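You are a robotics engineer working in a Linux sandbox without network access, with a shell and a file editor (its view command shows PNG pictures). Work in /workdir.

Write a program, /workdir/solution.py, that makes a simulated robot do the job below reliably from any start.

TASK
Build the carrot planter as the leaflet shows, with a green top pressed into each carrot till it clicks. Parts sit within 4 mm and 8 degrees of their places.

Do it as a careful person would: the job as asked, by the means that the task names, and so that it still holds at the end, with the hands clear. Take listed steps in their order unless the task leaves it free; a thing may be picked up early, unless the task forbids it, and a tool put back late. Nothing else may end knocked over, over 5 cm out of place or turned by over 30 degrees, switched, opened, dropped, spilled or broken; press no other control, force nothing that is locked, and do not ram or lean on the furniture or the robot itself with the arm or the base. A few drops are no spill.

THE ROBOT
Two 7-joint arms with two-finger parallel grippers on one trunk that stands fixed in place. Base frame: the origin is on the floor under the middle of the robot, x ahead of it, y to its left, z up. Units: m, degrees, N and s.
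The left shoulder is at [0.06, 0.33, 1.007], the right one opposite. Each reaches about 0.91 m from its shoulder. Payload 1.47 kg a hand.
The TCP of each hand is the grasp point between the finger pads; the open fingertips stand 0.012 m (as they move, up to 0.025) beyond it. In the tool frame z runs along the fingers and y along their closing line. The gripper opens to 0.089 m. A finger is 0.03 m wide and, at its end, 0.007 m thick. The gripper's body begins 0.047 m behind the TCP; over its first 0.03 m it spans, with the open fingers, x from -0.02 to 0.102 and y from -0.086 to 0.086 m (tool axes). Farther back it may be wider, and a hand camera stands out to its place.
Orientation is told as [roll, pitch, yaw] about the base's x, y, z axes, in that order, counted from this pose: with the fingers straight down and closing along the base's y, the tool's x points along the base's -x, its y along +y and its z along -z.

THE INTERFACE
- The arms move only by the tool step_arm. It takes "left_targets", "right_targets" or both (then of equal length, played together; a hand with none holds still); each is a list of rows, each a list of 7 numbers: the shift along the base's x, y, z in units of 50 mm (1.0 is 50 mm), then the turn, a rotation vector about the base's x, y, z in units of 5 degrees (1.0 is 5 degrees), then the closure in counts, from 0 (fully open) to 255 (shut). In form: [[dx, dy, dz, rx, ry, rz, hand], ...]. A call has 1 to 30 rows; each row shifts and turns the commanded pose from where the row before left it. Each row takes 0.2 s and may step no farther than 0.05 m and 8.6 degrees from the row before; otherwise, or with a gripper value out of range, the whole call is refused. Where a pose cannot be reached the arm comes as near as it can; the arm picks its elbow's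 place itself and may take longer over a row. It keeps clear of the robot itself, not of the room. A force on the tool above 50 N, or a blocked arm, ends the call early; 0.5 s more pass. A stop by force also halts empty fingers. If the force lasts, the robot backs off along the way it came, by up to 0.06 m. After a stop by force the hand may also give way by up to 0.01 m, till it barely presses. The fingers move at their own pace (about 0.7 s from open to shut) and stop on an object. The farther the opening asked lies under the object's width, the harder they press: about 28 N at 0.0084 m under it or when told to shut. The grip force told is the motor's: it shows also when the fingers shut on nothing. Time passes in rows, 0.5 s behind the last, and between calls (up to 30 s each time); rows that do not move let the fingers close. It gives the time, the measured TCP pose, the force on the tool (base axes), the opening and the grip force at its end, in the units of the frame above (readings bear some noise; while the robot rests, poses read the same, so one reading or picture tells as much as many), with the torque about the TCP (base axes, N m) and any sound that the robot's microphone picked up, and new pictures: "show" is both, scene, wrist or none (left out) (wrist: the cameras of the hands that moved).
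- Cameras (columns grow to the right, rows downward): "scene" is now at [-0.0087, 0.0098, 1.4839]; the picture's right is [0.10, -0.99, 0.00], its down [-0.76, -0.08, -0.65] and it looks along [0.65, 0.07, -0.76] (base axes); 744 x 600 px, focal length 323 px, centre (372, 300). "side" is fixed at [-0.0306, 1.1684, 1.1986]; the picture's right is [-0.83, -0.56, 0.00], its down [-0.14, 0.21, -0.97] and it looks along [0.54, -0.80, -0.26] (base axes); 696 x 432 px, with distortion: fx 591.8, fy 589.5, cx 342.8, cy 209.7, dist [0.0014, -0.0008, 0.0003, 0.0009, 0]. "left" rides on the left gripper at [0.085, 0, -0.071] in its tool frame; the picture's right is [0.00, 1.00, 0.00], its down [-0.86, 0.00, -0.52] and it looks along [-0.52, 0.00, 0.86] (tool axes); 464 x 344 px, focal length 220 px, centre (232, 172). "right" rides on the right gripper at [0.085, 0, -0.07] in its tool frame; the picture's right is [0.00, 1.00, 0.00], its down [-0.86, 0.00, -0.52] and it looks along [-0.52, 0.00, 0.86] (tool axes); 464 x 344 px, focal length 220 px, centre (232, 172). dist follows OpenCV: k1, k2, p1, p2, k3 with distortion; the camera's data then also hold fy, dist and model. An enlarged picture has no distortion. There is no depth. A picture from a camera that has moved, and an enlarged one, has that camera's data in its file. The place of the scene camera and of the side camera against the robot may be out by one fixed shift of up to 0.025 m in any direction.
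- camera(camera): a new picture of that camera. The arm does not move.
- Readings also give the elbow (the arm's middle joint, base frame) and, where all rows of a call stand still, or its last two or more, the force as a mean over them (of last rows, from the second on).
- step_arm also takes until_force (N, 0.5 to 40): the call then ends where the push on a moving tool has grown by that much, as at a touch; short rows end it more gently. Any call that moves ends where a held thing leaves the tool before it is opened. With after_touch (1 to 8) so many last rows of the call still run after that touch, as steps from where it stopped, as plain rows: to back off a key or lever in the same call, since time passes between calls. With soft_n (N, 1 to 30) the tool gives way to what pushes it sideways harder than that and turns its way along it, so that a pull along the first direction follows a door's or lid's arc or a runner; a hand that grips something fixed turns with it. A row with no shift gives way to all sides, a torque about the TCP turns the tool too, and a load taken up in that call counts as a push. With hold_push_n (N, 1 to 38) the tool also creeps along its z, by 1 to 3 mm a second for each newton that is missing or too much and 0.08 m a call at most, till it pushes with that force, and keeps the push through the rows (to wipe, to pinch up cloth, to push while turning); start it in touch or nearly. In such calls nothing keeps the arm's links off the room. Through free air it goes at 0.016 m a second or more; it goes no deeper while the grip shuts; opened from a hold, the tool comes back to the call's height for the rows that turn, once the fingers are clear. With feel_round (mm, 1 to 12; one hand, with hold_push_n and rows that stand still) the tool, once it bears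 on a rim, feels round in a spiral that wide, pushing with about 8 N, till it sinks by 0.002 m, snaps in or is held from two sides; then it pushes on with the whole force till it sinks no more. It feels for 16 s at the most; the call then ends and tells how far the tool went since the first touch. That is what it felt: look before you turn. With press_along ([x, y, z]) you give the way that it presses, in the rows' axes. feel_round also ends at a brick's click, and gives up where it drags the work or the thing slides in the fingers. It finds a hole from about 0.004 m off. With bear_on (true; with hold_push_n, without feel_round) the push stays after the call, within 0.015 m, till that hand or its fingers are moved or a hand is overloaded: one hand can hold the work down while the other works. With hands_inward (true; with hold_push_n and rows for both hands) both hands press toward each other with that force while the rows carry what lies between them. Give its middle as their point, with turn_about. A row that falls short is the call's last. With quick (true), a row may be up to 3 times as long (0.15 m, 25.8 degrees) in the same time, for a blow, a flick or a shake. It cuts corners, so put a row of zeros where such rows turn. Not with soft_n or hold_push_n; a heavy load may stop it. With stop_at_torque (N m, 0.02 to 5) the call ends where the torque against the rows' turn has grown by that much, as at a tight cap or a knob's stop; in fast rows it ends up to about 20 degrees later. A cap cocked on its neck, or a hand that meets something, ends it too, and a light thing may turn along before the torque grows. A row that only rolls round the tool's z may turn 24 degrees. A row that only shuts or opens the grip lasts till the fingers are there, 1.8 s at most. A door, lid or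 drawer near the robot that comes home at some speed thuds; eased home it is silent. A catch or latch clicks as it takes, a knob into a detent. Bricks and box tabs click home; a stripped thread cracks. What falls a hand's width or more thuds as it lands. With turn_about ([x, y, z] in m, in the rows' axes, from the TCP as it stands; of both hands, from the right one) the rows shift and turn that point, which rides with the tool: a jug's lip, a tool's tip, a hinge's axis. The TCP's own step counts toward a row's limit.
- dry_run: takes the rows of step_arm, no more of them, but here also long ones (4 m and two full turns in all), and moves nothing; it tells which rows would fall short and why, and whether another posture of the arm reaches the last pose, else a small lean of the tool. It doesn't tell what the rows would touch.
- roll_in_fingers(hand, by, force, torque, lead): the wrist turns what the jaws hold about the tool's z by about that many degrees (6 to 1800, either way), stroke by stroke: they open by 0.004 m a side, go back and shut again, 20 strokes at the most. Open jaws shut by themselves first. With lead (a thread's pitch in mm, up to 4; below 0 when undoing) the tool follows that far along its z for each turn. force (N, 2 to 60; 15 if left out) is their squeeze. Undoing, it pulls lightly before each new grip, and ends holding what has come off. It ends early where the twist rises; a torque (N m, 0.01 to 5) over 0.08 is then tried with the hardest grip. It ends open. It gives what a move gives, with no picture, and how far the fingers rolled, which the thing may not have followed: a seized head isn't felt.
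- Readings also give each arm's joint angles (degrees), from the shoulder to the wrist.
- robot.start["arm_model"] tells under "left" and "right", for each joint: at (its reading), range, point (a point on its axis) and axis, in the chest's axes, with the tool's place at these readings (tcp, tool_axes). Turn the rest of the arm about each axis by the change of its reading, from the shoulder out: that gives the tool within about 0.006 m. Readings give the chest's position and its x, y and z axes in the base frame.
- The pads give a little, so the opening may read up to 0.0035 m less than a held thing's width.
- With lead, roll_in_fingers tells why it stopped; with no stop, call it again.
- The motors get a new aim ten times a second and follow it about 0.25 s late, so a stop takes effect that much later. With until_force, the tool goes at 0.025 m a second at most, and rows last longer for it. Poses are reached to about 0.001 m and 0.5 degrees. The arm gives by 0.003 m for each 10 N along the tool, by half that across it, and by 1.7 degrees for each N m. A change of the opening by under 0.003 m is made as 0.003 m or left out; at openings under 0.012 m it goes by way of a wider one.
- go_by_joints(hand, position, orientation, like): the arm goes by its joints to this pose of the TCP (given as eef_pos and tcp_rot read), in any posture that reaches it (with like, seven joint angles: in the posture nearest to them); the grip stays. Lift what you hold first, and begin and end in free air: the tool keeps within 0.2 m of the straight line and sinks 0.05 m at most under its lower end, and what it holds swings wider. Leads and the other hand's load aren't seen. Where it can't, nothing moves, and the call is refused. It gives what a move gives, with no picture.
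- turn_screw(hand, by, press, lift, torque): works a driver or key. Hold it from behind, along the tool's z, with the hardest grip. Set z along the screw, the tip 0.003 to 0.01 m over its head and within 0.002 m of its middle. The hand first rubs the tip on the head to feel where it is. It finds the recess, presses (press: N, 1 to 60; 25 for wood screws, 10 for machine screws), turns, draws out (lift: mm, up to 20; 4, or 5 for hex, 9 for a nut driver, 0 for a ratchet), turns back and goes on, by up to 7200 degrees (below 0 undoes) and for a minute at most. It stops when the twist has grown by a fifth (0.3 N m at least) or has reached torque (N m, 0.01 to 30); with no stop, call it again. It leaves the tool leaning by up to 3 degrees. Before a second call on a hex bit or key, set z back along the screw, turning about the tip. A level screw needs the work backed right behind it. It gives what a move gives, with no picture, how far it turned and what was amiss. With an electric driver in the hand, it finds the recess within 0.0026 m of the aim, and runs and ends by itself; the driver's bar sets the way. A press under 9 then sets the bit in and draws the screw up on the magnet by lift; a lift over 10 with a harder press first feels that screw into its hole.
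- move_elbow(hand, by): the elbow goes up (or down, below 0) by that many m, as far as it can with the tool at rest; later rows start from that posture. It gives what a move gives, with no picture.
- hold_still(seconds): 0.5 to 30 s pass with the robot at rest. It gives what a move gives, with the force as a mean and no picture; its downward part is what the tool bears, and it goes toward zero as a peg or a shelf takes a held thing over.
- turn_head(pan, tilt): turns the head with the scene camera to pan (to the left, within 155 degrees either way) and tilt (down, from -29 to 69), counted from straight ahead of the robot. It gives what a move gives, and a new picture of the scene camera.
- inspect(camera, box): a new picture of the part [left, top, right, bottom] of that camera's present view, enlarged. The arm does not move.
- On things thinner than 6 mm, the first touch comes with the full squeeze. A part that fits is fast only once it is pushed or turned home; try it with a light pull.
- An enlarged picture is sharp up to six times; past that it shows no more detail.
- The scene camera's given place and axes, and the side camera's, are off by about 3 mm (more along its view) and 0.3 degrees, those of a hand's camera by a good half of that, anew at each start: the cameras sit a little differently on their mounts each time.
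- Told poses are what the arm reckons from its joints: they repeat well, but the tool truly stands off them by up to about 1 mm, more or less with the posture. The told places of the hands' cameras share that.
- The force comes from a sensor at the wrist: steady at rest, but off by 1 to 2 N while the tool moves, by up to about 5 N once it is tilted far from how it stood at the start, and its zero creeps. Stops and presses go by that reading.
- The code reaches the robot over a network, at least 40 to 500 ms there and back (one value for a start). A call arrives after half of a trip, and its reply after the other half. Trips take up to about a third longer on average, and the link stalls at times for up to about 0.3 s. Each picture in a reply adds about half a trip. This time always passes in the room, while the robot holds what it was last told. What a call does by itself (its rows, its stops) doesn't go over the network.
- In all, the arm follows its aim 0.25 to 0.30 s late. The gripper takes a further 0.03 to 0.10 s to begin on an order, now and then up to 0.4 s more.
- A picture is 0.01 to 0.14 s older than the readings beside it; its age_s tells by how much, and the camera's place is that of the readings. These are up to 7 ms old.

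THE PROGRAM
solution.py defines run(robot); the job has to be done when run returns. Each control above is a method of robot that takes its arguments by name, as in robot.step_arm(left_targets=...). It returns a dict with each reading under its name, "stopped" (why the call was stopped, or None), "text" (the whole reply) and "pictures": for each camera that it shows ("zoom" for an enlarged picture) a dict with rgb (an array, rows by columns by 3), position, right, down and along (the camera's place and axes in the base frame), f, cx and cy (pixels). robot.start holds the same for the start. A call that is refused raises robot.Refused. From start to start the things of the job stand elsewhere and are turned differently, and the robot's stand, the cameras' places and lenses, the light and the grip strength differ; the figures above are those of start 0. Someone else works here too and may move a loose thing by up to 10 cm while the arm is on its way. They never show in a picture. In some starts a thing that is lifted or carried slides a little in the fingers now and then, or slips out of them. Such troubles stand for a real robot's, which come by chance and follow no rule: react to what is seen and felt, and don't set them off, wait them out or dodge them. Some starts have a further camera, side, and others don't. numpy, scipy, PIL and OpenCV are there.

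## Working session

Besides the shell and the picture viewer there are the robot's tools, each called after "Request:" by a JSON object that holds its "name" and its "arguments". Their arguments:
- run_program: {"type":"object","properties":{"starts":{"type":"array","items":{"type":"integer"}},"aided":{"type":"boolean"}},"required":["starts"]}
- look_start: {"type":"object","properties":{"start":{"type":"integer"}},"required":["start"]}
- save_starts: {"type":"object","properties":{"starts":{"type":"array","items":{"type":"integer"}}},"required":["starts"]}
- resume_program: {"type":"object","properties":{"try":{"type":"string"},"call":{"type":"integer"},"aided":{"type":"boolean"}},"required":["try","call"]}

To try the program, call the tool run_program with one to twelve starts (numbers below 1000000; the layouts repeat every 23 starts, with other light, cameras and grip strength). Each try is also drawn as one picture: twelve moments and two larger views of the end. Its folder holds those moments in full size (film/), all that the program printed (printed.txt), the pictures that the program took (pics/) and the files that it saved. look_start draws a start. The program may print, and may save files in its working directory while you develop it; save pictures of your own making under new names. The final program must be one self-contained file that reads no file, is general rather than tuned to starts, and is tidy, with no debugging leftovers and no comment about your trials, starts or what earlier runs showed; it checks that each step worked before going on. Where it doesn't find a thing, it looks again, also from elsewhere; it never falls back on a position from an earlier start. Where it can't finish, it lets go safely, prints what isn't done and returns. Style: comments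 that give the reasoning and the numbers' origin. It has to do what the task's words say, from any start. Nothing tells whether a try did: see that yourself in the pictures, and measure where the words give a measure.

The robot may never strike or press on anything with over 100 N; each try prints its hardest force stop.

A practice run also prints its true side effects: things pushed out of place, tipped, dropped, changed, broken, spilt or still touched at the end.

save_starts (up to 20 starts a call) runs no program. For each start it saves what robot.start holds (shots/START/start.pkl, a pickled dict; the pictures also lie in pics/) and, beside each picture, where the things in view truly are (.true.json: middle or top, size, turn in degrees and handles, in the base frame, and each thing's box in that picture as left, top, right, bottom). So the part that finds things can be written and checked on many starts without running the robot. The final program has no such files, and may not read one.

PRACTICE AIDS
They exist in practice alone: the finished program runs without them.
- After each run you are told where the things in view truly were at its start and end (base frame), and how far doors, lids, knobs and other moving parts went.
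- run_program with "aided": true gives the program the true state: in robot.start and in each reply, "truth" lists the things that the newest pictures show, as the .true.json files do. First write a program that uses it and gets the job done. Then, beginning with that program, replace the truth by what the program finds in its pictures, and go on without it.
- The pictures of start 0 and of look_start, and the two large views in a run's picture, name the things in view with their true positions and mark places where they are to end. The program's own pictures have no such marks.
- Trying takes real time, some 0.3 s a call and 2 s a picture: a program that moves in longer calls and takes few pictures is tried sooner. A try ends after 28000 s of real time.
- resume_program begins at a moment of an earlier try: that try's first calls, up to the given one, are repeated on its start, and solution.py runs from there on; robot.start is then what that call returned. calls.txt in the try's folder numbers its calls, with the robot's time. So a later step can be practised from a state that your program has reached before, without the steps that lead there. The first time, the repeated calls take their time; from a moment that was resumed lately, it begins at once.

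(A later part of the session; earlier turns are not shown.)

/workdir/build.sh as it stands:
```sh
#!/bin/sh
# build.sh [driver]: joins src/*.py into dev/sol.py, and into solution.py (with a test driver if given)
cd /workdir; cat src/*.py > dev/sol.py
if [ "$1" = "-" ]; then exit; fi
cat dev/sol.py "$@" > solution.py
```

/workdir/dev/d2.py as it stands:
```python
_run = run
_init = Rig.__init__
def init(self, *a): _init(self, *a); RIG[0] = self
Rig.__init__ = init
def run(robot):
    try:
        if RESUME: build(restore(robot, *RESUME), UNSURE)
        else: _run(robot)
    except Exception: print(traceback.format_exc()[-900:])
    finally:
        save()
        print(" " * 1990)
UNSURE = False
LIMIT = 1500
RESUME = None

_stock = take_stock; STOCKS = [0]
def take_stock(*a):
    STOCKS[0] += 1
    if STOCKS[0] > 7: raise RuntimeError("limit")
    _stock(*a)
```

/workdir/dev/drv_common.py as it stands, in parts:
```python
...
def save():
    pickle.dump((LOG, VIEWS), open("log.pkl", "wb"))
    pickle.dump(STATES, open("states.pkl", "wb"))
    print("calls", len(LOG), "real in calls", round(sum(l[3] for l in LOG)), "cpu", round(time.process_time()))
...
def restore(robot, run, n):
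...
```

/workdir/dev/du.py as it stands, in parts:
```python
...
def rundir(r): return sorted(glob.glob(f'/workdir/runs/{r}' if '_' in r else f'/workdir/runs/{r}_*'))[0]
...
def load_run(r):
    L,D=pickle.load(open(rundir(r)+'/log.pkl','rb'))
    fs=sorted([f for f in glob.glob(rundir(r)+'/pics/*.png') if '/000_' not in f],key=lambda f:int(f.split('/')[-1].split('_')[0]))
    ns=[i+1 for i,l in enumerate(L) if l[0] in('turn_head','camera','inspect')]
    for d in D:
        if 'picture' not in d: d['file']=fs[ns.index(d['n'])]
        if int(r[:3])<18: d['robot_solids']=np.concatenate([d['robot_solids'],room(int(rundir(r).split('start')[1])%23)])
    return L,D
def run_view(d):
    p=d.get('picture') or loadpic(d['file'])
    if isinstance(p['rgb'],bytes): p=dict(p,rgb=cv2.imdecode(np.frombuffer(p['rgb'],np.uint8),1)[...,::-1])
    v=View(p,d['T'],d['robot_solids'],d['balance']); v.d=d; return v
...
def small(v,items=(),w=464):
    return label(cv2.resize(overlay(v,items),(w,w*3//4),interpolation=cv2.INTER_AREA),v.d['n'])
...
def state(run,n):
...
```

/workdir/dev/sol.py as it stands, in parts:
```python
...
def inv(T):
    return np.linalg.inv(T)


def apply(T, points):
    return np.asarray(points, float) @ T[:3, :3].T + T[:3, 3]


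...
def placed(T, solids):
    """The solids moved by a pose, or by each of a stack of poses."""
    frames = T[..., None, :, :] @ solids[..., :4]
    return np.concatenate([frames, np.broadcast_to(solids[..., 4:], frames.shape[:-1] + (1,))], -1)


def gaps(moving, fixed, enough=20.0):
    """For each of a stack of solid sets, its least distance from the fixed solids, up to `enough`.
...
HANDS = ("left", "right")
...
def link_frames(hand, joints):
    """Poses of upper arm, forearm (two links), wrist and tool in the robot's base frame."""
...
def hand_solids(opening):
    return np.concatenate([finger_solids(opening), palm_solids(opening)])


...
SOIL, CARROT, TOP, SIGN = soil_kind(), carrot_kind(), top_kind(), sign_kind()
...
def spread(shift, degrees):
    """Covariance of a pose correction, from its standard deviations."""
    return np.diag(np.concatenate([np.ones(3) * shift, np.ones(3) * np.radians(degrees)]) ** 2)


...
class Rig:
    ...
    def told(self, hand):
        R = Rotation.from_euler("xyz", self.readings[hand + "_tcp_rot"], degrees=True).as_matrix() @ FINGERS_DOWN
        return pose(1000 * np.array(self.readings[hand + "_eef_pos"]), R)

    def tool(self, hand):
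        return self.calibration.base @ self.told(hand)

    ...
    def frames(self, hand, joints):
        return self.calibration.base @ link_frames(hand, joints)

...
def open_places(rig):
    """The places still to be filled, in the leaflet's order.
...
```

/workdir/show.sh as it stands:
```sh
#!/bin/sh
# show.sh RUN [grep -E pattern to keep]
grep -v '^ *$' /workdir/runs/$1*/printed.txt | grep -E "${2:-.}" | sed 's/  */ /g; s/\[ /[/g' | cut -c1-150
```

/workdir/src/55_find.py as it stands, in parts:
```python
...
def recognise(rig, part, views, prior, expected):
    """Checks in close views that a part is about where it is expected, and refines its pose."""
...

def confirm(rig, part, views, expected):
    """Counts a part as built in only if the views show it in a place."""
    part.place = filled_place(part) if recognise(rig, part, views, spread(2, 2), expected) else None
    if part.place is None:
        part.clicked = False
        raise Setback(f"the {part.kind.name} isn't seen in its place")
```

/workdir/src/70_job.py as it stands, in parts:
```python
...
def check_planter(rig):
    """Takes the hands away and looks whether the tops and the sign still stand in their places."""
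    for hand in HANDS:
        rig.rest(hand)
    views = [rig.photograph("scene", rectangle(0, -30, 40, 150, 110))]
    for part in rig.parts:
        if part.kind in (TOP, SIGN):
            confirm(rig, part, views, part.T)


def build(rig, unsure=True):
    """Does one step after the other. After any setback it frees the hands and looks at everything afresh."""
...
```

```bash
cd /workdir && python - <<'E'
p='src/55_find.py'; s=open(p).read()
s=s.replace('''def confirm(rig, part, views, expected):''','''def confirm(rig, part, views, expected, slack=2.0):''')
s=s.replace("recognise(rig, part, views, spread(2, 2), expected)","recognise(rig, part, views, spread(slack, slack), expected)")
open(p,'w').write(s)
p='src/70_job.py'; s=open(p).read()
s=s.replace("            confirm(rig, part, views, part.T)\n","            # One view tells little about depth, so the fit may hardly move the part: it is there or it isn't.\n            confirm(rig, part, views, part.T, 0.3)\n")
open(p,'w').write(s)
p='dev/d2.py'; s=open(p).read()
s=s.replace("        if RESUME: build(restore(robot, *RESUME), UNSURE)\n","""        if RESUME:
            rig = restore(robot, *RESUME); AFTER(rig); build(rig, UNSURE); print("END", len(open_places(rig)))
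""")
s=s.replace("UNSURE = False","""def AFTER(rig):
    for p in rig.parts:
        if p.kind is SIGN: p.T = None
    rig.aims = {h: rig.told(h) for h in HANDS}; rig.closure["right"] = 255
UNSURE = True""").replace("RESUME = None","RESUME = ('023_start9', 687)")
open(p,'w').write(s)
E
./build.sh dev/drv_common.py dev/d2.py; sed -n '695,701p' runs/023_start9/calls.txt | cut -c1-150
```

```text
695 1149.7 s step_arm
696 1152.4 s step_arm
697 1156.0 s go_by_joints
698 1158.5 s go_by_joints
699 1161.1 s go_by_joints
700 1163.2 s go_by_joints
701 1165.4 s go_by_joints
```

Request:
{"name": "resume_program", "arguments": {"try": "023_start9", "call": 697, "aided": true}}

```text
start 9: the program ran to its end; ended at 1255 s after 59 calls; force stops 0; side effects: none; picture: runs/024_start9/film.png
truly, at the start (base frame, m): long side panel middle [0.608, -0.093, 0.775], turned -96.0 degrees; short end panel middle [0.596, 0.159, 0.775], turned -96.0 degrees; long side panel middle [0.563, -0.088, 0.775], turned -96.0 degrees; short end panel middle [0.604, 0.239, 0.775], turned -96.0 degrees; soil board middle [0.499, -0.082, 0.764], turned -96.0 degrees; wooden carrot middle [0.56, 0.286, 0.76], turned -157.0 degrees; wooden carrot middle [0.631, 0.222, 0.76], turned 12.0 degrees; wooden carrot middle [0.482, 0.148, 0.76], turned 104.0 degrees; wooden carrot middle [0.666, 0.179, 0.76], turned -12.0 degrees; wooden carrot middle [0.654, 0.386, 0.752], turned 120.0 degrees; garden sign middle [0.715, -0.396, 0.811], turned -96.0 degrees; carrot top middle [0.63, -0.342, 0.78], turned -96.0 degrees; carrot top middle [0.671, -0.407, 0.754], turned -165.0 degrees; carrot top middle [0.618, -0.461, 0.78], turned -96.0 degrees; carrot top middle [0.765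, -0.351, 0.751], turned 143.0 degrees; carrot top middle [0.67, -0.454, 0.754], turned -54.0 degrees
truly, at the end (base frame, m): long side panel middle [0.728, -0.085, 0.791], turned -96.0 degrees; short end panel middle [0.689, -0.205, 0.791], turned 174.0 degrees; long side panel middle [0.676, -0.079, 0.791], turned -96.0 degrees; short end panel middle [0.715, 0.04, 0.791], turned -6.0 degrees; soil board middle [0.703, -0.082, 0.822], turned -96.0 degrees; wooden carrot middle [0.706, -0.04, 0.806], turned 120.0 degrees; wooden carrot middle [0.697, -0.124, 0.806], turned -154.0 degrees; wooden carrot middle [0.711, 0.001, 0.806], turned -6.0 degrees; wooden carrot middle [0.693, -0.166, 0.806], turned -48.0 degrees; wooden carrot middle [0.702, -0.082, 0.806], turned 78.0 degrees; garden sign middle [0.685, -0.248, 0.827], turned 84.0 degrees; carrot top middle [0.706, -0.04, 0.876], turned -96.0 degrees; carrot top middle [0.698, -0.124, 0.876], turned 84.0 degrees; carrot top middle [0.711, 0.001, 0.876], turned -96.0 degrees; carrot top middle [0.693, -0.166, 0.876], turned 84.0 degrees; carrot top middle [0.702, -0.082, 0.876], turned 84.0 degrees
 share 0.95 moved [-0.1 -0.1 -0.2] [ 0. -0. -0.] err [-0.68 -0.14  0.23] 0
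  [746] seen 1v 12/45 top [ 0.2 62.3 98.7] tilt 0.8 share 0.92 moved [-0.1 -0.  -0.2] [ 0.1 -0.  -0. ] err [ 0.41 -0.48 -0.02] 0
  [746] seen 1v 10/45 top [  0.4 104.   98.7] tilt 0.0 share 0.98 moved [ 0.1 -0.1  0. ] [-0. -0.  0.] err [-0.51 -0.19 -0.03] 0
  [746] seen 1v 28/61 sign [  -0.6 -146.7   16.1] tilt 0.2 share 0.92 moved [ 0.   0.  -0.1] [ 0.1 -0.   0.1] err [-0.95 -0.65 -0.15] 0
END 0
calls 746 real in calls 80 cpu 11
```

```bash
cd /workdir && sed -i "s/^RESUME = .*/RESUME = None/; s/^UNSURE = True/UNSURE = False/" dev/d2.py && ./build.sh dev/drv_common.py dev/d2.py
```

```text
(no output)
```

Request:
{"name": "run_program", "arguments": {"starts": [0,1,4], "aided": true}}

```text
start 0: the program ran to its end; ended at 1429 s after 870 calls; force stops 0; side effects: none; picture: runs/025_start0/film.png
truly, at the start (base frame, m): long side panel middle [0.595, 0.117, 0.775], turned -90.0 degrees; short end panel middle [0.557, 0.367, 0.775], turned -90.0 degrees; long side panel middle [0.549, 0.117, 0.775], turned -90.0 degrees; short end panel middle [0.557, 0.447, 0.775], turned -90.0 degrees; soil board middle [0.485, 0.117, 0.764], turned -90.0 degrees; wooden carrot middle [0.702, 0.521, 0.76], turned -88.0 degrees; wooden carrot middle [0.844, 0.441, 0.752], turned -107.0 degrees; wooden carrot middle [0.476, 0.391, 0.76], turned 122.0 degrees; wooden carrot middle [0.477, 0.339, 0.76], turned 127.0 degrees; wooden carrot middle [0.587, 0.283, 0.76], turned 45.0 degrees; garden sign middle [0.731, -0.173, 0.811], turned -90.0 degrees; carrot top middle [0.767, -0.125, 0.753], turned 151.0 degrees; carrot top middle [0.687, -0.188, 0.754], turned -114.0 degrees; carrot top middle [0.758, -0.241, 0.754], turned -156.0 degrees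; carrot top middle [0.537, -0.127, 0.754], turned -34.0 degrees; carrot top middle [0.535, -0.257, 0.754], turned -139.0 degrees
truly, at the end (base frame, m): long side panel middle [0.712, 0.136, 0.791], turned -90.0 degrees; short end panel middle [0.686, 0.26, 0.791], turned 0.0 degrees; long side panel middle [0.66, 0.136, 0.791], turned -90.0 degrees; short end panel middle [0.687, 0.014, 0.791], turned 0.0 degrees; soil board middle [0.687, 0.136, 0.822], turned 90.0 degrees; wooden carrot middle [0.686, 0.22, 0.806], turned 5.0 degrees; wooden carrot middle [0.687, 0.179, 0.806], turned -124.0 degrees; wooden carrot middle [0.687, 0.052, 0.806], turned 101.0 degrees; wooden carrot middle [0.687, 0.094, 0.806], turned 11.0 degrees; wooden carrot middle [0.687, 0.137, 0.806], turned -12.0 degrees; garden sign middle [0.536, -0.063, 0.753], turned 69.0 degrees; carrot top middle [0.492, -0.083, 0.762], turned -146.0 degrees; carrot top middle [0.687, 0.137, 0.876], turned 91.0 degrees; carrot top middle [0.687, 0.179, 0.876], turned 90.0 degrees; carrot top middle [0.687, 0.094, 0.876], turned 90.0 degrees; carrot top middle [0.687, 0.052, 0.876], turned 90.0 degrees
most recent call last):
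  File "solution.py", line 2087, in run
    else: _run(robot)
          ~~~~^^^^^^^
  File "solution.py", line 1996, in run
    build(rig)
    ~~~~~^^^^^
  File "solution.py", line 1965, in build
    take_stock(rig, min(setbacks / 3, 1))
    ~~~~~~~~~~^^^^^^^^^^^^^^^^^^^^^^^^^^^
  File "solution.py", line 2103, in take_stock
    if STOCKS[0] > 7: raise RuntimeError("limit")
                      ^^^^^^^^^^^^^^^^^^^^^^^^^^^
RuntimeError: limit

calls 870 real in calls 1128 cpu 229

start 1: the program ran to its end; ended at 1484 s after 836 calls; force stops 0; side effects: none; picture: runs/025_start1/film.png
truly, at the start (base frame, m): long side panel middle [0.593, -0.004, 0.775], turned -89.0 degrees; short end panel middle [0.55, 0.245, 0.775], turned -89.0 degrees; long side panel middle [0.547, -0.005, 0.775], turned -89.0 degrees; short end panel middle [0.549, 0.325, 0.775], turned -89.0 degrees; soil board middle [0.483, -0.006, 0.764], turned -89.0 degrees; wooden carrot middle [0.866, 0.388, 0.752], turned -27.0 degrees; wooden carrot middle [0.496, 0.389, 0.76], turned 127.0 degrees; wooden carrot middle [0.585, 0.362, 0.76], turned -2.0 degrees; wooden carrot middle [0.497, 0.183, 0.76], turned -73.0 degrees; wooden carrot middle [0.8, 0.213, 0.752], turned -21.0 degrees; garden sign middle [0.736, -0.291, 0.811], turned -89.0 degrees; carrot top middle [0.684, -0.349, 0.754], turned 25.0 degrees; carrot top middle [0.782, -0.261, 0.75], turned -36.0 degrees; carrot top middle [0.79, -0.32, 0.75], turned -86.0 degrees; carrot top middle [0.702, -0.303, 0.754], turned -27.0 degrees; carrot top middle [0.54, -0.311, 0.754], turned -177.0 degrees
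truly, at the end (base frame, m): long side panel middle [0.659, 0.017, 0.791], turned -89.0 degrees; short end panel middle [0.687, -0.105, 0.791], turned -179.0 degrees; long side panel middle [0.711, 0.018, 0.791], turned 91.0 degrees; short end panel middle [0.683, 0.141, 0.791], turned 1.0 degrees; soil board middle [0.686, 0.017, 0.822], turned 91.0 degrees; wooden carrot middle [0.687, -0.066, 0.806], turned 162.0 degrees; wooden carrot middle [0.685, 0.018, 0.806], turned 102.0 degrees; wooden carrot middle [0.684, 0.06, 0.806], turned 75.0 degrees; wooden carrot middle [0.686, -0.025, 0.806], turned 156.0 degrees; wooden carrot middle [0.684, 0.101, 0.806], turned -124.0 degrees; garden sign middle [0.51, -0.227, 0.753], turned 13.0 degrees; carrot top middle [0.686, -0.025, 0.876], turned 91.0 degrees; carrot top middle [0.685, 0.059, 0.876], turned 91.0 degrees; carrot top middle [0.684, 0.101, 0.876], turned 91.0 degrees; carrot top middle [0.687, -0.067, 0.876], turned 91.0 degrees; carrot top middle [0.685, 0.017, 0.876], turned 91.0 degrees
most recent call last):
  File "solution.py", line 2087, in run
    else: _run(robot)
          ~~~~^^^^^^^
  File "solution.py", line 1996, in run
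    build(rig)
    ~~~~~^^^^^
  File "solution.py", line 1965, in build
    take_stock(rig, min(setbacks / 3, 1))
    ~~~~~~~~~~^^^^^^^^^^^^^^^^^^^^^^^^^^^
  File "solution.py", line 2103, in take_stock
    if STOCKS[0] > 7: raise RuntimeError("limit")
                      ^^^^^^^^^^^^^^^^^^^^^^^^^^^
RuntimeError: limit

calls 836 real in calls 1191 cpu 233

start 4: the program ran to its end; ended at 1531 s after 938 calls; force stops 0; side effects: none; picture: runs/025_start4/film.png
truly, at the start (base frame, m): long side panel middle [0.603, 0.065, 0.775], turned -95.0 degrees; short end panel middle [0.589, 0.317, 0.775], turned -95.0 degrees; long side panel middle [0.557, 0.069, 0.775], turned -95.0 degrees; short end panel middle [0.596, 0.397, 0.775], turned -95.0 degrees; soil board middle [0.494, 0.075, 0.764], turned -95.0 degrees; wooden carrot middle [0.743, 0.566, 0.752], turned -50.0 degrees; wooden carrot middle [0.502, 0.405, 0.76], turned -81.0 degrees; wooden carrot middle [0.657, 0.436, 0.76], turned -8.0 degrees; wooden carrot middle [0.472, 0.288, 0.76], turned 38.0 degrees; wooden carrot middle [0.796, 0.291, 0.76], turned 176.0 degrees; garden sign middle [0.712, -0.237, 0.811], turned -95.0 degrees; carrot top middle [0.671, -0.215, 0.754], turned 19.0 degrees; carrot top middle [0.653, -0.31, 0.754], turned 130.0 degrees; carrot top middle [0.694, -0.304, 0.754], turned 140.0 degrees; carrot top middle [0.755, -0.254, 0.75], turned -27.0 degrees; carrot top middle [0.503, -0.264, 0.754], turned -103.0 degrees
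truly, at the end (base frame, m): long side panel middle [0.723, 0.074, 0.791], turned -95.0 degrees; short end panel middle [0.686, -0.046, 0.791], turned -5.0 degrees; long side panel middle [0.671, 0.078, 0.791], turned -95.0 degrees; short end panel middle [0.708, 0.199, 0.791], turned -6.0 degrees; soil board middle [0.697, 0.076, 0.822], turned 85.0 degrees; wooden carrot middle [0.697, 0.076, 0.806], turned -137.0 degrees; wooden carrot middle [0.689, -0.007, 0.806], turned 73.0 degrees; wooden carrot middle [0.7, 0.118, 0.806], turned -10.0 degrees; wooden carrot middle [0.693, 0.033, 0.806], turned 50.0 degrees; wooden carrot middle [0.704, 0.16, 0.806], turned 71.0 degrees; garden sign middle [0.681, -0.09, 0.827], turned -95.0 degrees; carrot top middle [0.701, 0.118, 0.876], turned 85.0 degrees; carrot top middle [0.697, 0.076, 0.876], turned 85.0 degrees; carrot top middle [0.693, 0.033, 0.876], turned 85.0 degrees; carrot top middle [0.704, 0.16, 0.876], turned 85.0 degrees; carrot top middle [0.689, -0.007, 0.876], turned 85.0 degrees
re 1.00 moved [0.1 0.1 0. ] [-0. -0.  0.] err [-0.46  0.73  0.03] 0
  [938] seen 1v 11/45 top [ 0.5 19.9 98.5] tilt 0.2 share 0.94 moved [0. 0. 0.] [-0. -0.  0.] err [-0.    0.35 -0.04] 0
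  [938] seen 1v 11/44 top [  0.  103.8  98.4] tilt 0.3 share 1.00 moved [0.  0.1 0. ] [-0.1 -0.1  0. ] err [ 0.53 -0.03 -0.08] 0
  [938] seen 1v -1/61 sign [  -0.5 -147.1   15.9] tilt 0.6 share 0.94 moved [-0.1  0.2 -0. ] [0.1 0.1 0.1] err [ 0.29  0.18 -0.34] 0
The planter is built.
calls 938 real in calls 1243 cpu 211
```

```bash
cd /workdir; python dev/sumry.py 025
```

```text
025_start0: | 31 side l6 1>0 c4 | 59 side l6 4>0 c2 (83 miss) (89 miss) | 103 end l6 10>10 c14 (121 hand 3v s0.85 [1.1 -0.4 -4.4][-0.1 -1. -0. ]) | 132 end l6 0>0 c14 | 162 soil l58 1>0 c4 (185 miss) (198 seen soil 3v -17/110 s0.90 mv[0.2 -0.4 -0. ]) | 198 carrot l29 35>50 c11 | 225 carrot l29 45>40 c11 (230 seen carrot 2v 75/78 s0.56 mv[-0.4 1.5 0.7]) (241 hand 2v s0.81 [-4. -0.1 -0.8][-0.6 3.1 -0.5]) | 252*carrot l26 20>5 c8 (271 off [2.0, 7.8]) | 271 carrot l29 56>30 c10 (288 hand 3v s0.65 [-4.1 -0.1 -1.9][-0.2 3.1 -1.2]) | 300*carrot l29 25>25 c8 | 320 carrot l29 55>30 c11 | 348*carrot l18 29>25 c18 (357 grip [15.6, 17.5, 1.1, -0.0, 0.9]) | 366 carrot l29 15>70 c12 | 397 top r32 2>90 c12 Pl F16 | 444 top l32 8>100 c12 (465 hand 3v s0.59 [1.1 -0.5 0.6][-0.3 0.5 -1.1]) Pl F16 | 492*top r33 15>13 c13 (508 off [7.7, 7.5]) | 508 top l32 4>90 c10 (539 seen top 3v 12/116 s0.85 mv[-0. -0.3 2.3]) Pl F15 | 557*sign r10 60>30 c15 (563 seen sign 1v 40/49 s0.85 mv[2.9 -0.1 1.4]) {Setback: the sign isn't seen where it was left} {[604] stock sign False False} | 604 top r32 3>90 c17 Pl F16 | 651*top r32 46>47 c12 (667 off [7.0, 5.6]) | 667 top l32 10>80 c8 (676 short [-0.2, 0.5, -7.2]) (678 short [0.4, -0.3, -7.4]) (680 short [0.1, -0.1, -7.5]) {Setback: the fingers met something on their way to the top} {[705] stock sign False False} | 705 top l32 19>70 c10 (713 short [-0.5, -0.2, -10.6]) (715 short [-0.7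, -0.4, -10.3]) (717 short [-0.5, -0.7, -10.2]) {Setback: the fingers met something on their way to the top} {[744] stock sign False False} | 744 top l32 1>90 c14 (751 short [-0.1, -0.5, -5.0]) (753 short [0.2, -0.1, -4.7]) (755 short [0.2, -0.3, -5.0]) {Setback: the fingers met something on their way to the top} {[779] stock sign False False} | 779 top l32 19>70 c14 (787 short [-0.8, 0.3, -9.0]) (789 short [-0.7, 0.4, -8.7]) (791 short [-0.3, 0.7, -8.7]) {Setback: the fingers met something on their way to the top} {[817] stock sign False False} | 817 top l32 29>60 c19 (825 short [-0.3, 0.4, -8.6]) (827 short [-0.5, 0.2, -9.4]) (829 short [-0.6, -0.1, -9.1]) {Setback: the fingers met something on their way to the top} {[857] stock sign False False} | 857 top l32 9>80 c16 (865 short [-0.4, 0.0, -7.1]) (867 short [0.1, -0.2, -7.5]) (869 short [0.1, 0.4, -7.6]) {Setback: the fingers met something on their way to the top} {Traceback (most recent call last):} {File "solution.py", line 2087, in run} {else: _run(robot)} {~~~~^^^^^^^} {File "solution.py", line 1996, in run} {build(rig)} {~~~~~^^^^^} {File "solution.py", line 1965, in build} {take_stock(rig, min(setbacks / 3, 1))} {~~~~~~~~~~^^^^^^^^^^^^^^^^^^^^^^^^^^^} {File "solution.py", line 2103, in take_stock} {if STOCKS[0] > 7: raise RuntimeError("limit")} {^^^^^^^^^^^^^^^^^^^^^^^^^^^} {RuntimeError: limit} {calls 870 real in calls 1128 cpu 229}
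025_start1: | 29 side l6 10>10 c5 | 57 side l6 10>10 c3 | 87 end r6 31>30 c18 (116 seen end 1v 4/43 s0.59 mv[0. 0.6 0.4]) | 116 end l6 1>0 c13 | 143 soil l58 20>20 c6 (166 miss) (179 seen soil 3v -9/83 s0.89 mv[-0.3 0.6 -0. ]) | 179 carrot l29 19>70 c10 | 207 carrot r29 57>30 c10 | 241 carrot l29 19>80 c14 | 270*carrot l29 21>5 c14 | 289 carrot l29 56>30 c11 {Setback: no carrot is seen that can be taken} {Setback: no carrot is seen that can be taken} {Setback: no carrot is seen that can be taken} {[396] stock sign [45. -290. 64.] False} {396 SHOVE carrot [119. 213. 4.] by [-29. -47. 0.] t29 turn 16 c36 701.7} {[403] stroke True [-1.6 -1.1 0. ]} (406 off [21.6, 9.8]) | 406*carrot l29 15>5 c17 (425 off [2.3, 7.0]) | 425 carrot l29 56>30 c13 | 453 top r32 10>70 c13 {Setback: the right hand met something} {[484] stock top [98. -319. 2.] False} | 484*top r60 3>3 c11 | 501 top r32 3>90 c10 Pl F18 | 548*top r3 5>3 c19 | 565 top r32 3>90 c10 Pr F18 | 611*sign r10 60>30 c15 | 629 top r32 24>60 c14 Pl F16 | 673*top r33 5>3 c8 (681 grip [30.8, 33.0, -2.1, 0.7, 2.1]) (689 off [6.8, 8.8]) | 689 top r32 4>90 c11 Pr F18 {Setback: no top is seen that can be taken} {[762] stock sign [-180. -220. 6.] False} | 762 top r32 10>70 c17 Pl F15 {Setback: no sign is seen that can be taken} {[836] stock sign False False} {Setback: no sign is seen that can be taken} {Traceback (most recent call last):} {File "solution.py", line 2087, in run} {else: _run(robot)} {~~~~^^^^^^^} {File "solution.py", line 1996, in run} {build(rig)} {~~~~~^^^^^} {File "solution.py", line 1965, in build} {take_stock(rig, min(setbacks / 3, 1))} {~~~~~~~~~~^^^^^^^^^^^^^^^^^^^^^^^^^^^} {File "solution.py", line 2103, in take_stock} {if STOCKS[0] > 7: raise RuntimeError("limit")} {^^^^^^^^^^^^^^^^^^^^^^^^^^^} {RuntimeError: limit}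 {calls 836 real in calls 1191 cpu 233}
025_start4: | 31 side l6 10>10 c4 | 60 side l6 3>0 c2 | 90 end l6 20>20 c16 | 121 end l6 0>0 c13 | 148 soil l58 0>0 c4 | 178 carrot l29 16>70 c11 (207 seen carrot 2v 18/36 s0.86 mv[-1. 2.8 -0.3]) | 207 carrot l29 40>50 c10 | 236*carrot l29 25>25 c7 | 254 carrot l29 55>30 c9 | 284*carrot l18 21>5 c8 | 301 carrot l29 55>30 c11 (322 hand 3v s0.67 [-0.1 -0.1 0.1][-0.1 -0. 8.5]) | 335*carrot l18 12>5 c14 (344 grip [14.8, 17.5, 0.2, 0.1, -0.4]) (354 off [1.3, 6.5]) | 354 carrot l29 16>70 c10 | 382 top r32 1>90 c11 Pr F15 | 428*top r32 38>37 c11 | 448 top l32 5>90 c11 Pl F15 | 496*top r32 18>17 c8 | 514 top l32 4>90 c10 (537 hand 3v s0.60 [-0.2 -0.1 0.3][0. 1.3 -3.7]) (541 hand 3v s0.53 [0.3 -0.2 0.5][0. -0.2 1.9]) nc (544 down 3.93) Pl F18 | 569*top r14 28>27 c19 | 587 top l32 5>90 c10 (610 hand 3v s0.65 [0.4 -0.2 -0.6][0.3 -0.5 -4.4]) (614 hand 3v s0.56 [-0.4 0.9 -0.3][0.8 0.1 0.9]) Pl F14 | 641*sign r10 60>30 c15 {Setback: the sign isn't seen where it was left} {[686] stock sign False False} | 686*top r60 14>40 c16 | 703 top l32 11>80 c9 (712 short [0.2, -0.3, -8.2]) (714 short [-0.1, -0.0, -8.2]) (716 short [-0.2, -0.2, -8.4]) {Setback: the fingers met something on their way to the top} {[742] stock sign False False} | 742 top l32 9>80 c10 (750 short [-0.2, 0.1, -8.0]) (752 short [-0.0, -0.6, -7.7]) (754 short [0.2, -0.0, -7.8]) {Setback: the fingers met something on their way to the top} {[782] stock sign False False} | 782 top l32 59>30 c16 (789 short [0.7, 0.5, -18.3]) (791 short [-0.3, 0.6, -12.0]) (793 short [0.2, 0.1, -6.9]) {Setback: the fingers met something on their way to the top} {[819] stock top [-180. -199. 14.] [-174. -190. 14.]} {[819] stock sign False False} | 819 top l32 19>70 c16 (826 short [0.2, 0.6, -10.3]) (828 short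 [-0.1, 0.5, -10.8]) (830 short [-0.5, 0.5, -10.1]) {Setback: the fingers met something on their way to the top} | 857 top l32 2>90 c23 Pl F15 | 903 sign r10 9>80 c19 (933 seen sign 3v -8/139 s0.94 mv[-0.4 -0.2 -0.1]) (938 seen sign 1v -1/61 s0.94 mv[-0.1 0.2 -0. ]) {The planter is built.} {calls 938 real in calls 1243 cpu 211}
```

```bash
cd /workdir && ./show.sh 025_start0 | sed -n '/^557/,/^604/p'; ./show.sh 025_start1 | sed -n '/^611/,/^629/p'; ./show.sh 025_start4 | sed -n '/^641/,/^686/p'; cd dev; cat > c31.py <<'E'
from du import *
ims=[]
for r,a,b in (('025_start0',570,580),('025_start1',625,629),('025_start4',655,662)):
    L,D=load_run(r)
    vs=[run_view(d) for d in D if a<=d['n']<=b][:2]
    print([(v.d['n'],v.d['camera'],v.d['balance']) for v in vs])
    ims+=[small(v,w=400) for v in vs]
from PIL import Image
Image.fromarray(np.vstack([np.hstack(ims[0::2]),np.hstack(ims[1::2])])).save('/tmp/m.png')
E
python c31.py
```

```text
557 ASIDE sign [46. -290. 63.] r w10 d3.0 o0 tilt 60>30 az-21 slide 5 cost 15.4 874.4
 [563] seen 1v 40/49 sign [48. -290.2 0.7] tilt 1.1 share 0.85 moved [2.9 -0.1 1.4] [-0.2 -1.5 -0.1] err [1.2 0.14 -0.61] 0
 [566] short by [-0.6 -0. 0.1] [0.7 -0.1 -0.1] [0. 0. 0.]
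 [567] gripped 10.0 10 [0.6 -0.4 0.2]
 [568] lifted 10.0
Setback: the sign isn't seen where it was left
 [604] stock sign False False
604 top [72. -357. 6.] r w32 d2.0 o0 tilt 3>90 az-15 slide 0 cost 16.9 955.1
611 ASIDE sign [45. -290. 64.] r w10 d3.0 o0 tilt 60>30 az-78 slide 5 cost 14.9 1108.3
 [617] seen 2v 104/109 sign [43. -289. 0.4] tilt 1.1 share 0.83 moved [-2.2 0.4 0.3] [0.2 1.4 0. ] err [-0.76 0.4 0.47] 0
 [620] short by [-0. -0.4 -0.3] [0.7 2.3 1.7] [0. 0. 0.]
 [621] gripped 10.0 10 [0.6 2. 1.7]
 [622] lifted 10.0
 [629] laid sign [-167.1 -282.5 5.6] tilt 89.9 share 1.00 moved [0. 0. 0.] [0. 0. 0.] err [-0.42 0.8 0.22] 90
 [629] off [0.7 0.4]
629 top [91. -260. 3.] r w32 d5.0 o11 tilt 24>60 az-30 slide 0 cost 14.0 1147.3
641 ASIDE sign [45. -290. 63.] r w10 d3.0 o0 tilt 60>30 az-19 slide 5 cost 14.6 1003.2
 [644] seen 1v 36/47 sign [47. -290.5 0.6] tilt 1.0 share 0.86 moved [1.7 -0.3 1.1] [-0.1 -1.1 0.3] err [0.34 0.09 0.78] 0
 [647] short by [0.6 0.5 -0.3] [-0.1 -0.9 0.9] [0. 0. 0.]
 [648] gripped 10.0 10 [-0.3 -0.8 0.8]
 [649] lifted 10.0
Setback: the sign isn't seen where it was left
 [686] stock sign False False
686 ASIDE top [89. -303. 3.] r w60 d2.0 o-6 tilt 14>40 az-56 slide 5 cost 15.6 1082.3
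[(576, 'right', array([1.04, 1.02, 0.97])), (577, 'scene', array([1.07, 1.08, 1.05]))]
[(628, 'right', array([0.88, 0.82, 0.71])), (629, 'scene', array([0.82, 0.78, 0.7 ]))]
[(657, 'right', array([0.9 , 0.91, 0.86])), (658, 'scene', array([0.9 , 0.9 , 0.88]))]
```

View /tmp/m.png

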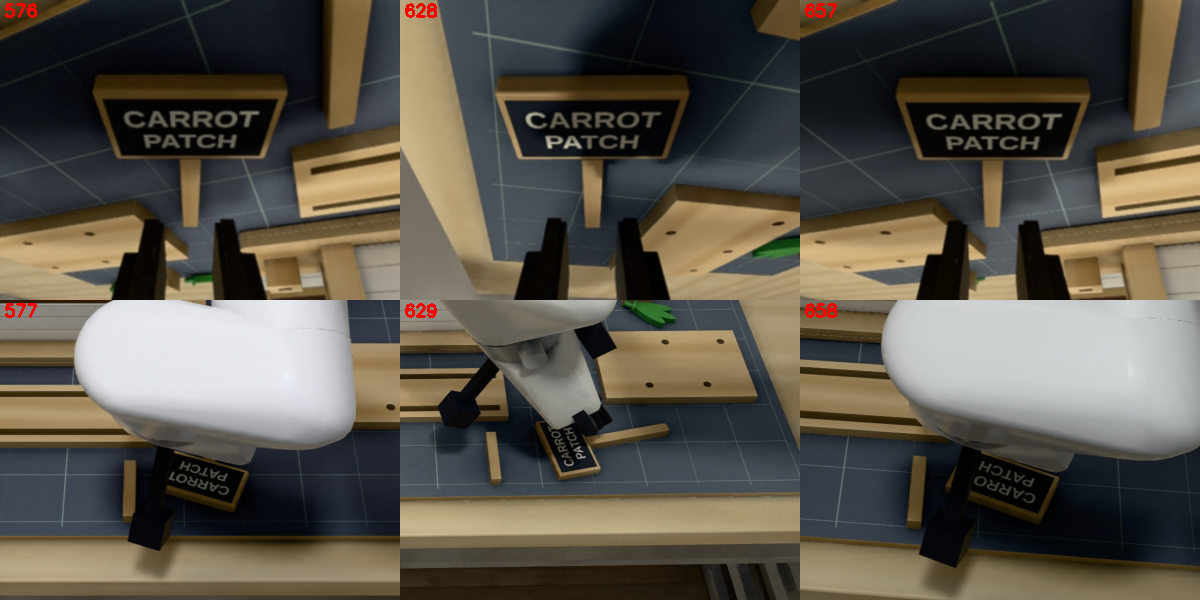

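```bash
cd /workdir && ./show.sh 025_start1 | sed -n '/^453/,/^484/p'; cd dev; python calls.py 025_start1 453 463 | cut -c1-200; cat c23.py; python - <<'E'
import pickle
L=pickle.load(open('/workdir/runs/025_start1/log.pkl','rb'))[0]
for i in range(455,462): print(i+1,L[i][0],L[i][2].get('stopped'),L[i][2].get('right_elbow'),L[i][2].get('right_moment'))
E
```

```text
453 top [98. -320. 2.] r w32 d3.5 o11 tilt 10>70 az-15 slide 0 cost 13.4 827.2
 [458] seen 2v 27/78 top [127.3 -317.8 -3.3] tilt 79.8 share 0.80 moved [0.1 0.3 -0.1] [-0.4 0. 0.5] err [-0.54 0.41 -0.44] 81
Setback: the right hand met something
 [484] stock top [98. -319. 2.] False
484 ASIDE top [-152. -305. 6.] r w60 d3.5 o0 tilt 3>3 az16 slide 0 cost 10.8 875.7
454 go_b l t831.3 at [-356.7 340.5 585.7] q [ -2. -40. 1. 95. 1. 100. 89.] dq 1.9 F[-0.7 -1.2 -0.4] o34.4
455 step r t833.5 at [-123.7 77.9 215.3] n1 ask [0. 0. 0.] [0. 0. 0.] got [0.2 1.1 0.2] [0. 0. 0.] F[0.2 1.3 0.5] o37.6
456 go_b r t835.8 at [ 81.1 -317.4 87.3] q [ -28. 62. 53. 66. -50. 64. -162.] dq 2.9 F[-0.2 4.9 7.8] o37.6
459 step r t838.0 at [ 83.4 -318.3 86. ] n6 ask [ 4.5 0.3 -24.7] [-0. 0.1 0.4] got [ 2.3 -0.8 -1.3] [ 0.8 0.3 -0.3] until=8 F[-0.5 -0.2 1.1] o37.6 STOP
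460 go_b r t841.1 at [-370.6 -320.5 586.3] q [ -0. -40. 0. 95. 0. 100. -90.] dq 0.5 F[0.5 0.8 0.4] o37.6
461 step l t842.5 at [-357.1 339.5 585.9] n1 ask [0. 0. 0.] [0. 0. 0.] got [0. 0. 0.] [0. 0. 0.] F[-1.2 -1. 0.2] o88.8
462 go_b l t844.9 at [-150.4 350. 451.9] q [ -1. -23. 17. 122. -55. 63. 113.] dq 1.6 F[-2.7 -1.8 -0.3] o88.8
463 go_b l t847.1 at [-210.2 127. 140.7] q [ 5. -6. 28. 148. -111. 27. 137.] dq 2.3 F[-2.7 -2.1 -0.3] o88.8
from du import *
LAY=pickle.load(open('layouts.pkl','rb'))
def draw(parts,rm,s,x0=-260,x1=200,y0=-600,y1=0,k=0.8):
    im=np.full((int((x1-x0)*k),int((y1-y0)*k),3),255,np.uint8)
    P=lambda p:np.int32(np.column_stack([(y1-p[:,1])*k,(x1-p[:,0])*k])*16)
    for S,c in [(KIT.solids[1:2],(220,225,235)),(KIT.solids[2:],(200,170,120)),(rm[-2:-1],(180,180,180))]:
        for b in S: cv2.fillConvexPoly(im,cv2.convexHull(P(corners(b))),c,16,4)
    for n,T in parts:
        c={'top':(0,150,0),'carrot':(255,120,0),'sign':(0,0,0)}.get(n,(120,120,255))
        for pc in KINDS[n].pieces: cv2.fillConvexPoly(im,cv2.convexHull(P(apply(T,pc))),c,16,4)
    return label(im,s)
if __name__=='__main__':
    ims=[draw(LAY[s][1],room(s),s,k=0.62) for s in range(12)]
    cv2.imwrite('/tmp/m.png',np.vstack([np.hstack(ims[i:i+4]) for i in range(0,12,4)])[...,::-1])
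456 go_by_joints None [0.321, -0.423, 1.115] [0.0, 0.28, -0.17]
457 inspect None None None
458 inspect None None None
459 step_arm stopped in row 4 (right hand): the force on the tool changed by as much as was asked; the commanded pose now lies on the row's line, as far along as the tool got [0.323, -0.4213, 1.111] [-0.02, -0.06, -0.01]
460 go_by_joints None [-0.0878, -0.328, 1.2648] [-0.16, 0.06, -0.08]
461 step_arm None [-0.0878, -0.328, 1.2648] [-0.17, 0.02, -0.07]
462 go_by_joints None [-0.0878, -0.328, 1.2648] [-0.14, 0.02, -0.06]
```

```bash
cd /workdir/dev; cat > c32.py <<'E'
from du import *
L=pickle.load(open(rundir('025_start1')+'/log.pkl','rb'))[0]
rig=state('025_start1',453); rig.readings=L[455][2]
sign=[p for p in rig.parts if p.kind is SIGN][0]; print(sign.T.round(2))
T=rig.tool('right'); print(T.round(2))
S=placed(T,hand_solids(37.6))
print([round(float(gaps(s[None],sign.solids,30)),1) for s in S])
print(apply(inv(T),[(45,-290+y,127) for y in (-36,-18,0,18,36)]))
kw=L[455][1]; G=rig.calibration.base@link_frames('right',np.array(kw['like']))[4]; print((inv(G)@T).round(3))
print([round(float(gaps(s[None],sign.solids,30)),1) for s in placed(G,hand_solids(37.6))])
q0=np.array(L[454][2]['right_joint angles']);line=np.linspace(q0,kw['like'],30)
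print(gaps(placed(rig.frames('right',line)[4],hand_solids(37.6)),sign.solids,30).round(1))
for n in (452,457,458,470,483): print(n,[ (t['centre'],t.get('tilt'),t.get('turn')) for t in (L[n-1][2].get('truth') or []) if t['name']=='garden sign'])
E
python c32.py
```

```text
Traceback (most recent call last):
  File "/workdir/dev/c32.py", line 4, in <module>
    sign=[p for p in rig.parts if p.kind is SIGN][0]; print(sign.T.round(2))
                                                            ^^^^^^^^^^^^
AttributeError: 'NoneType' object has no attribute 'round'
```

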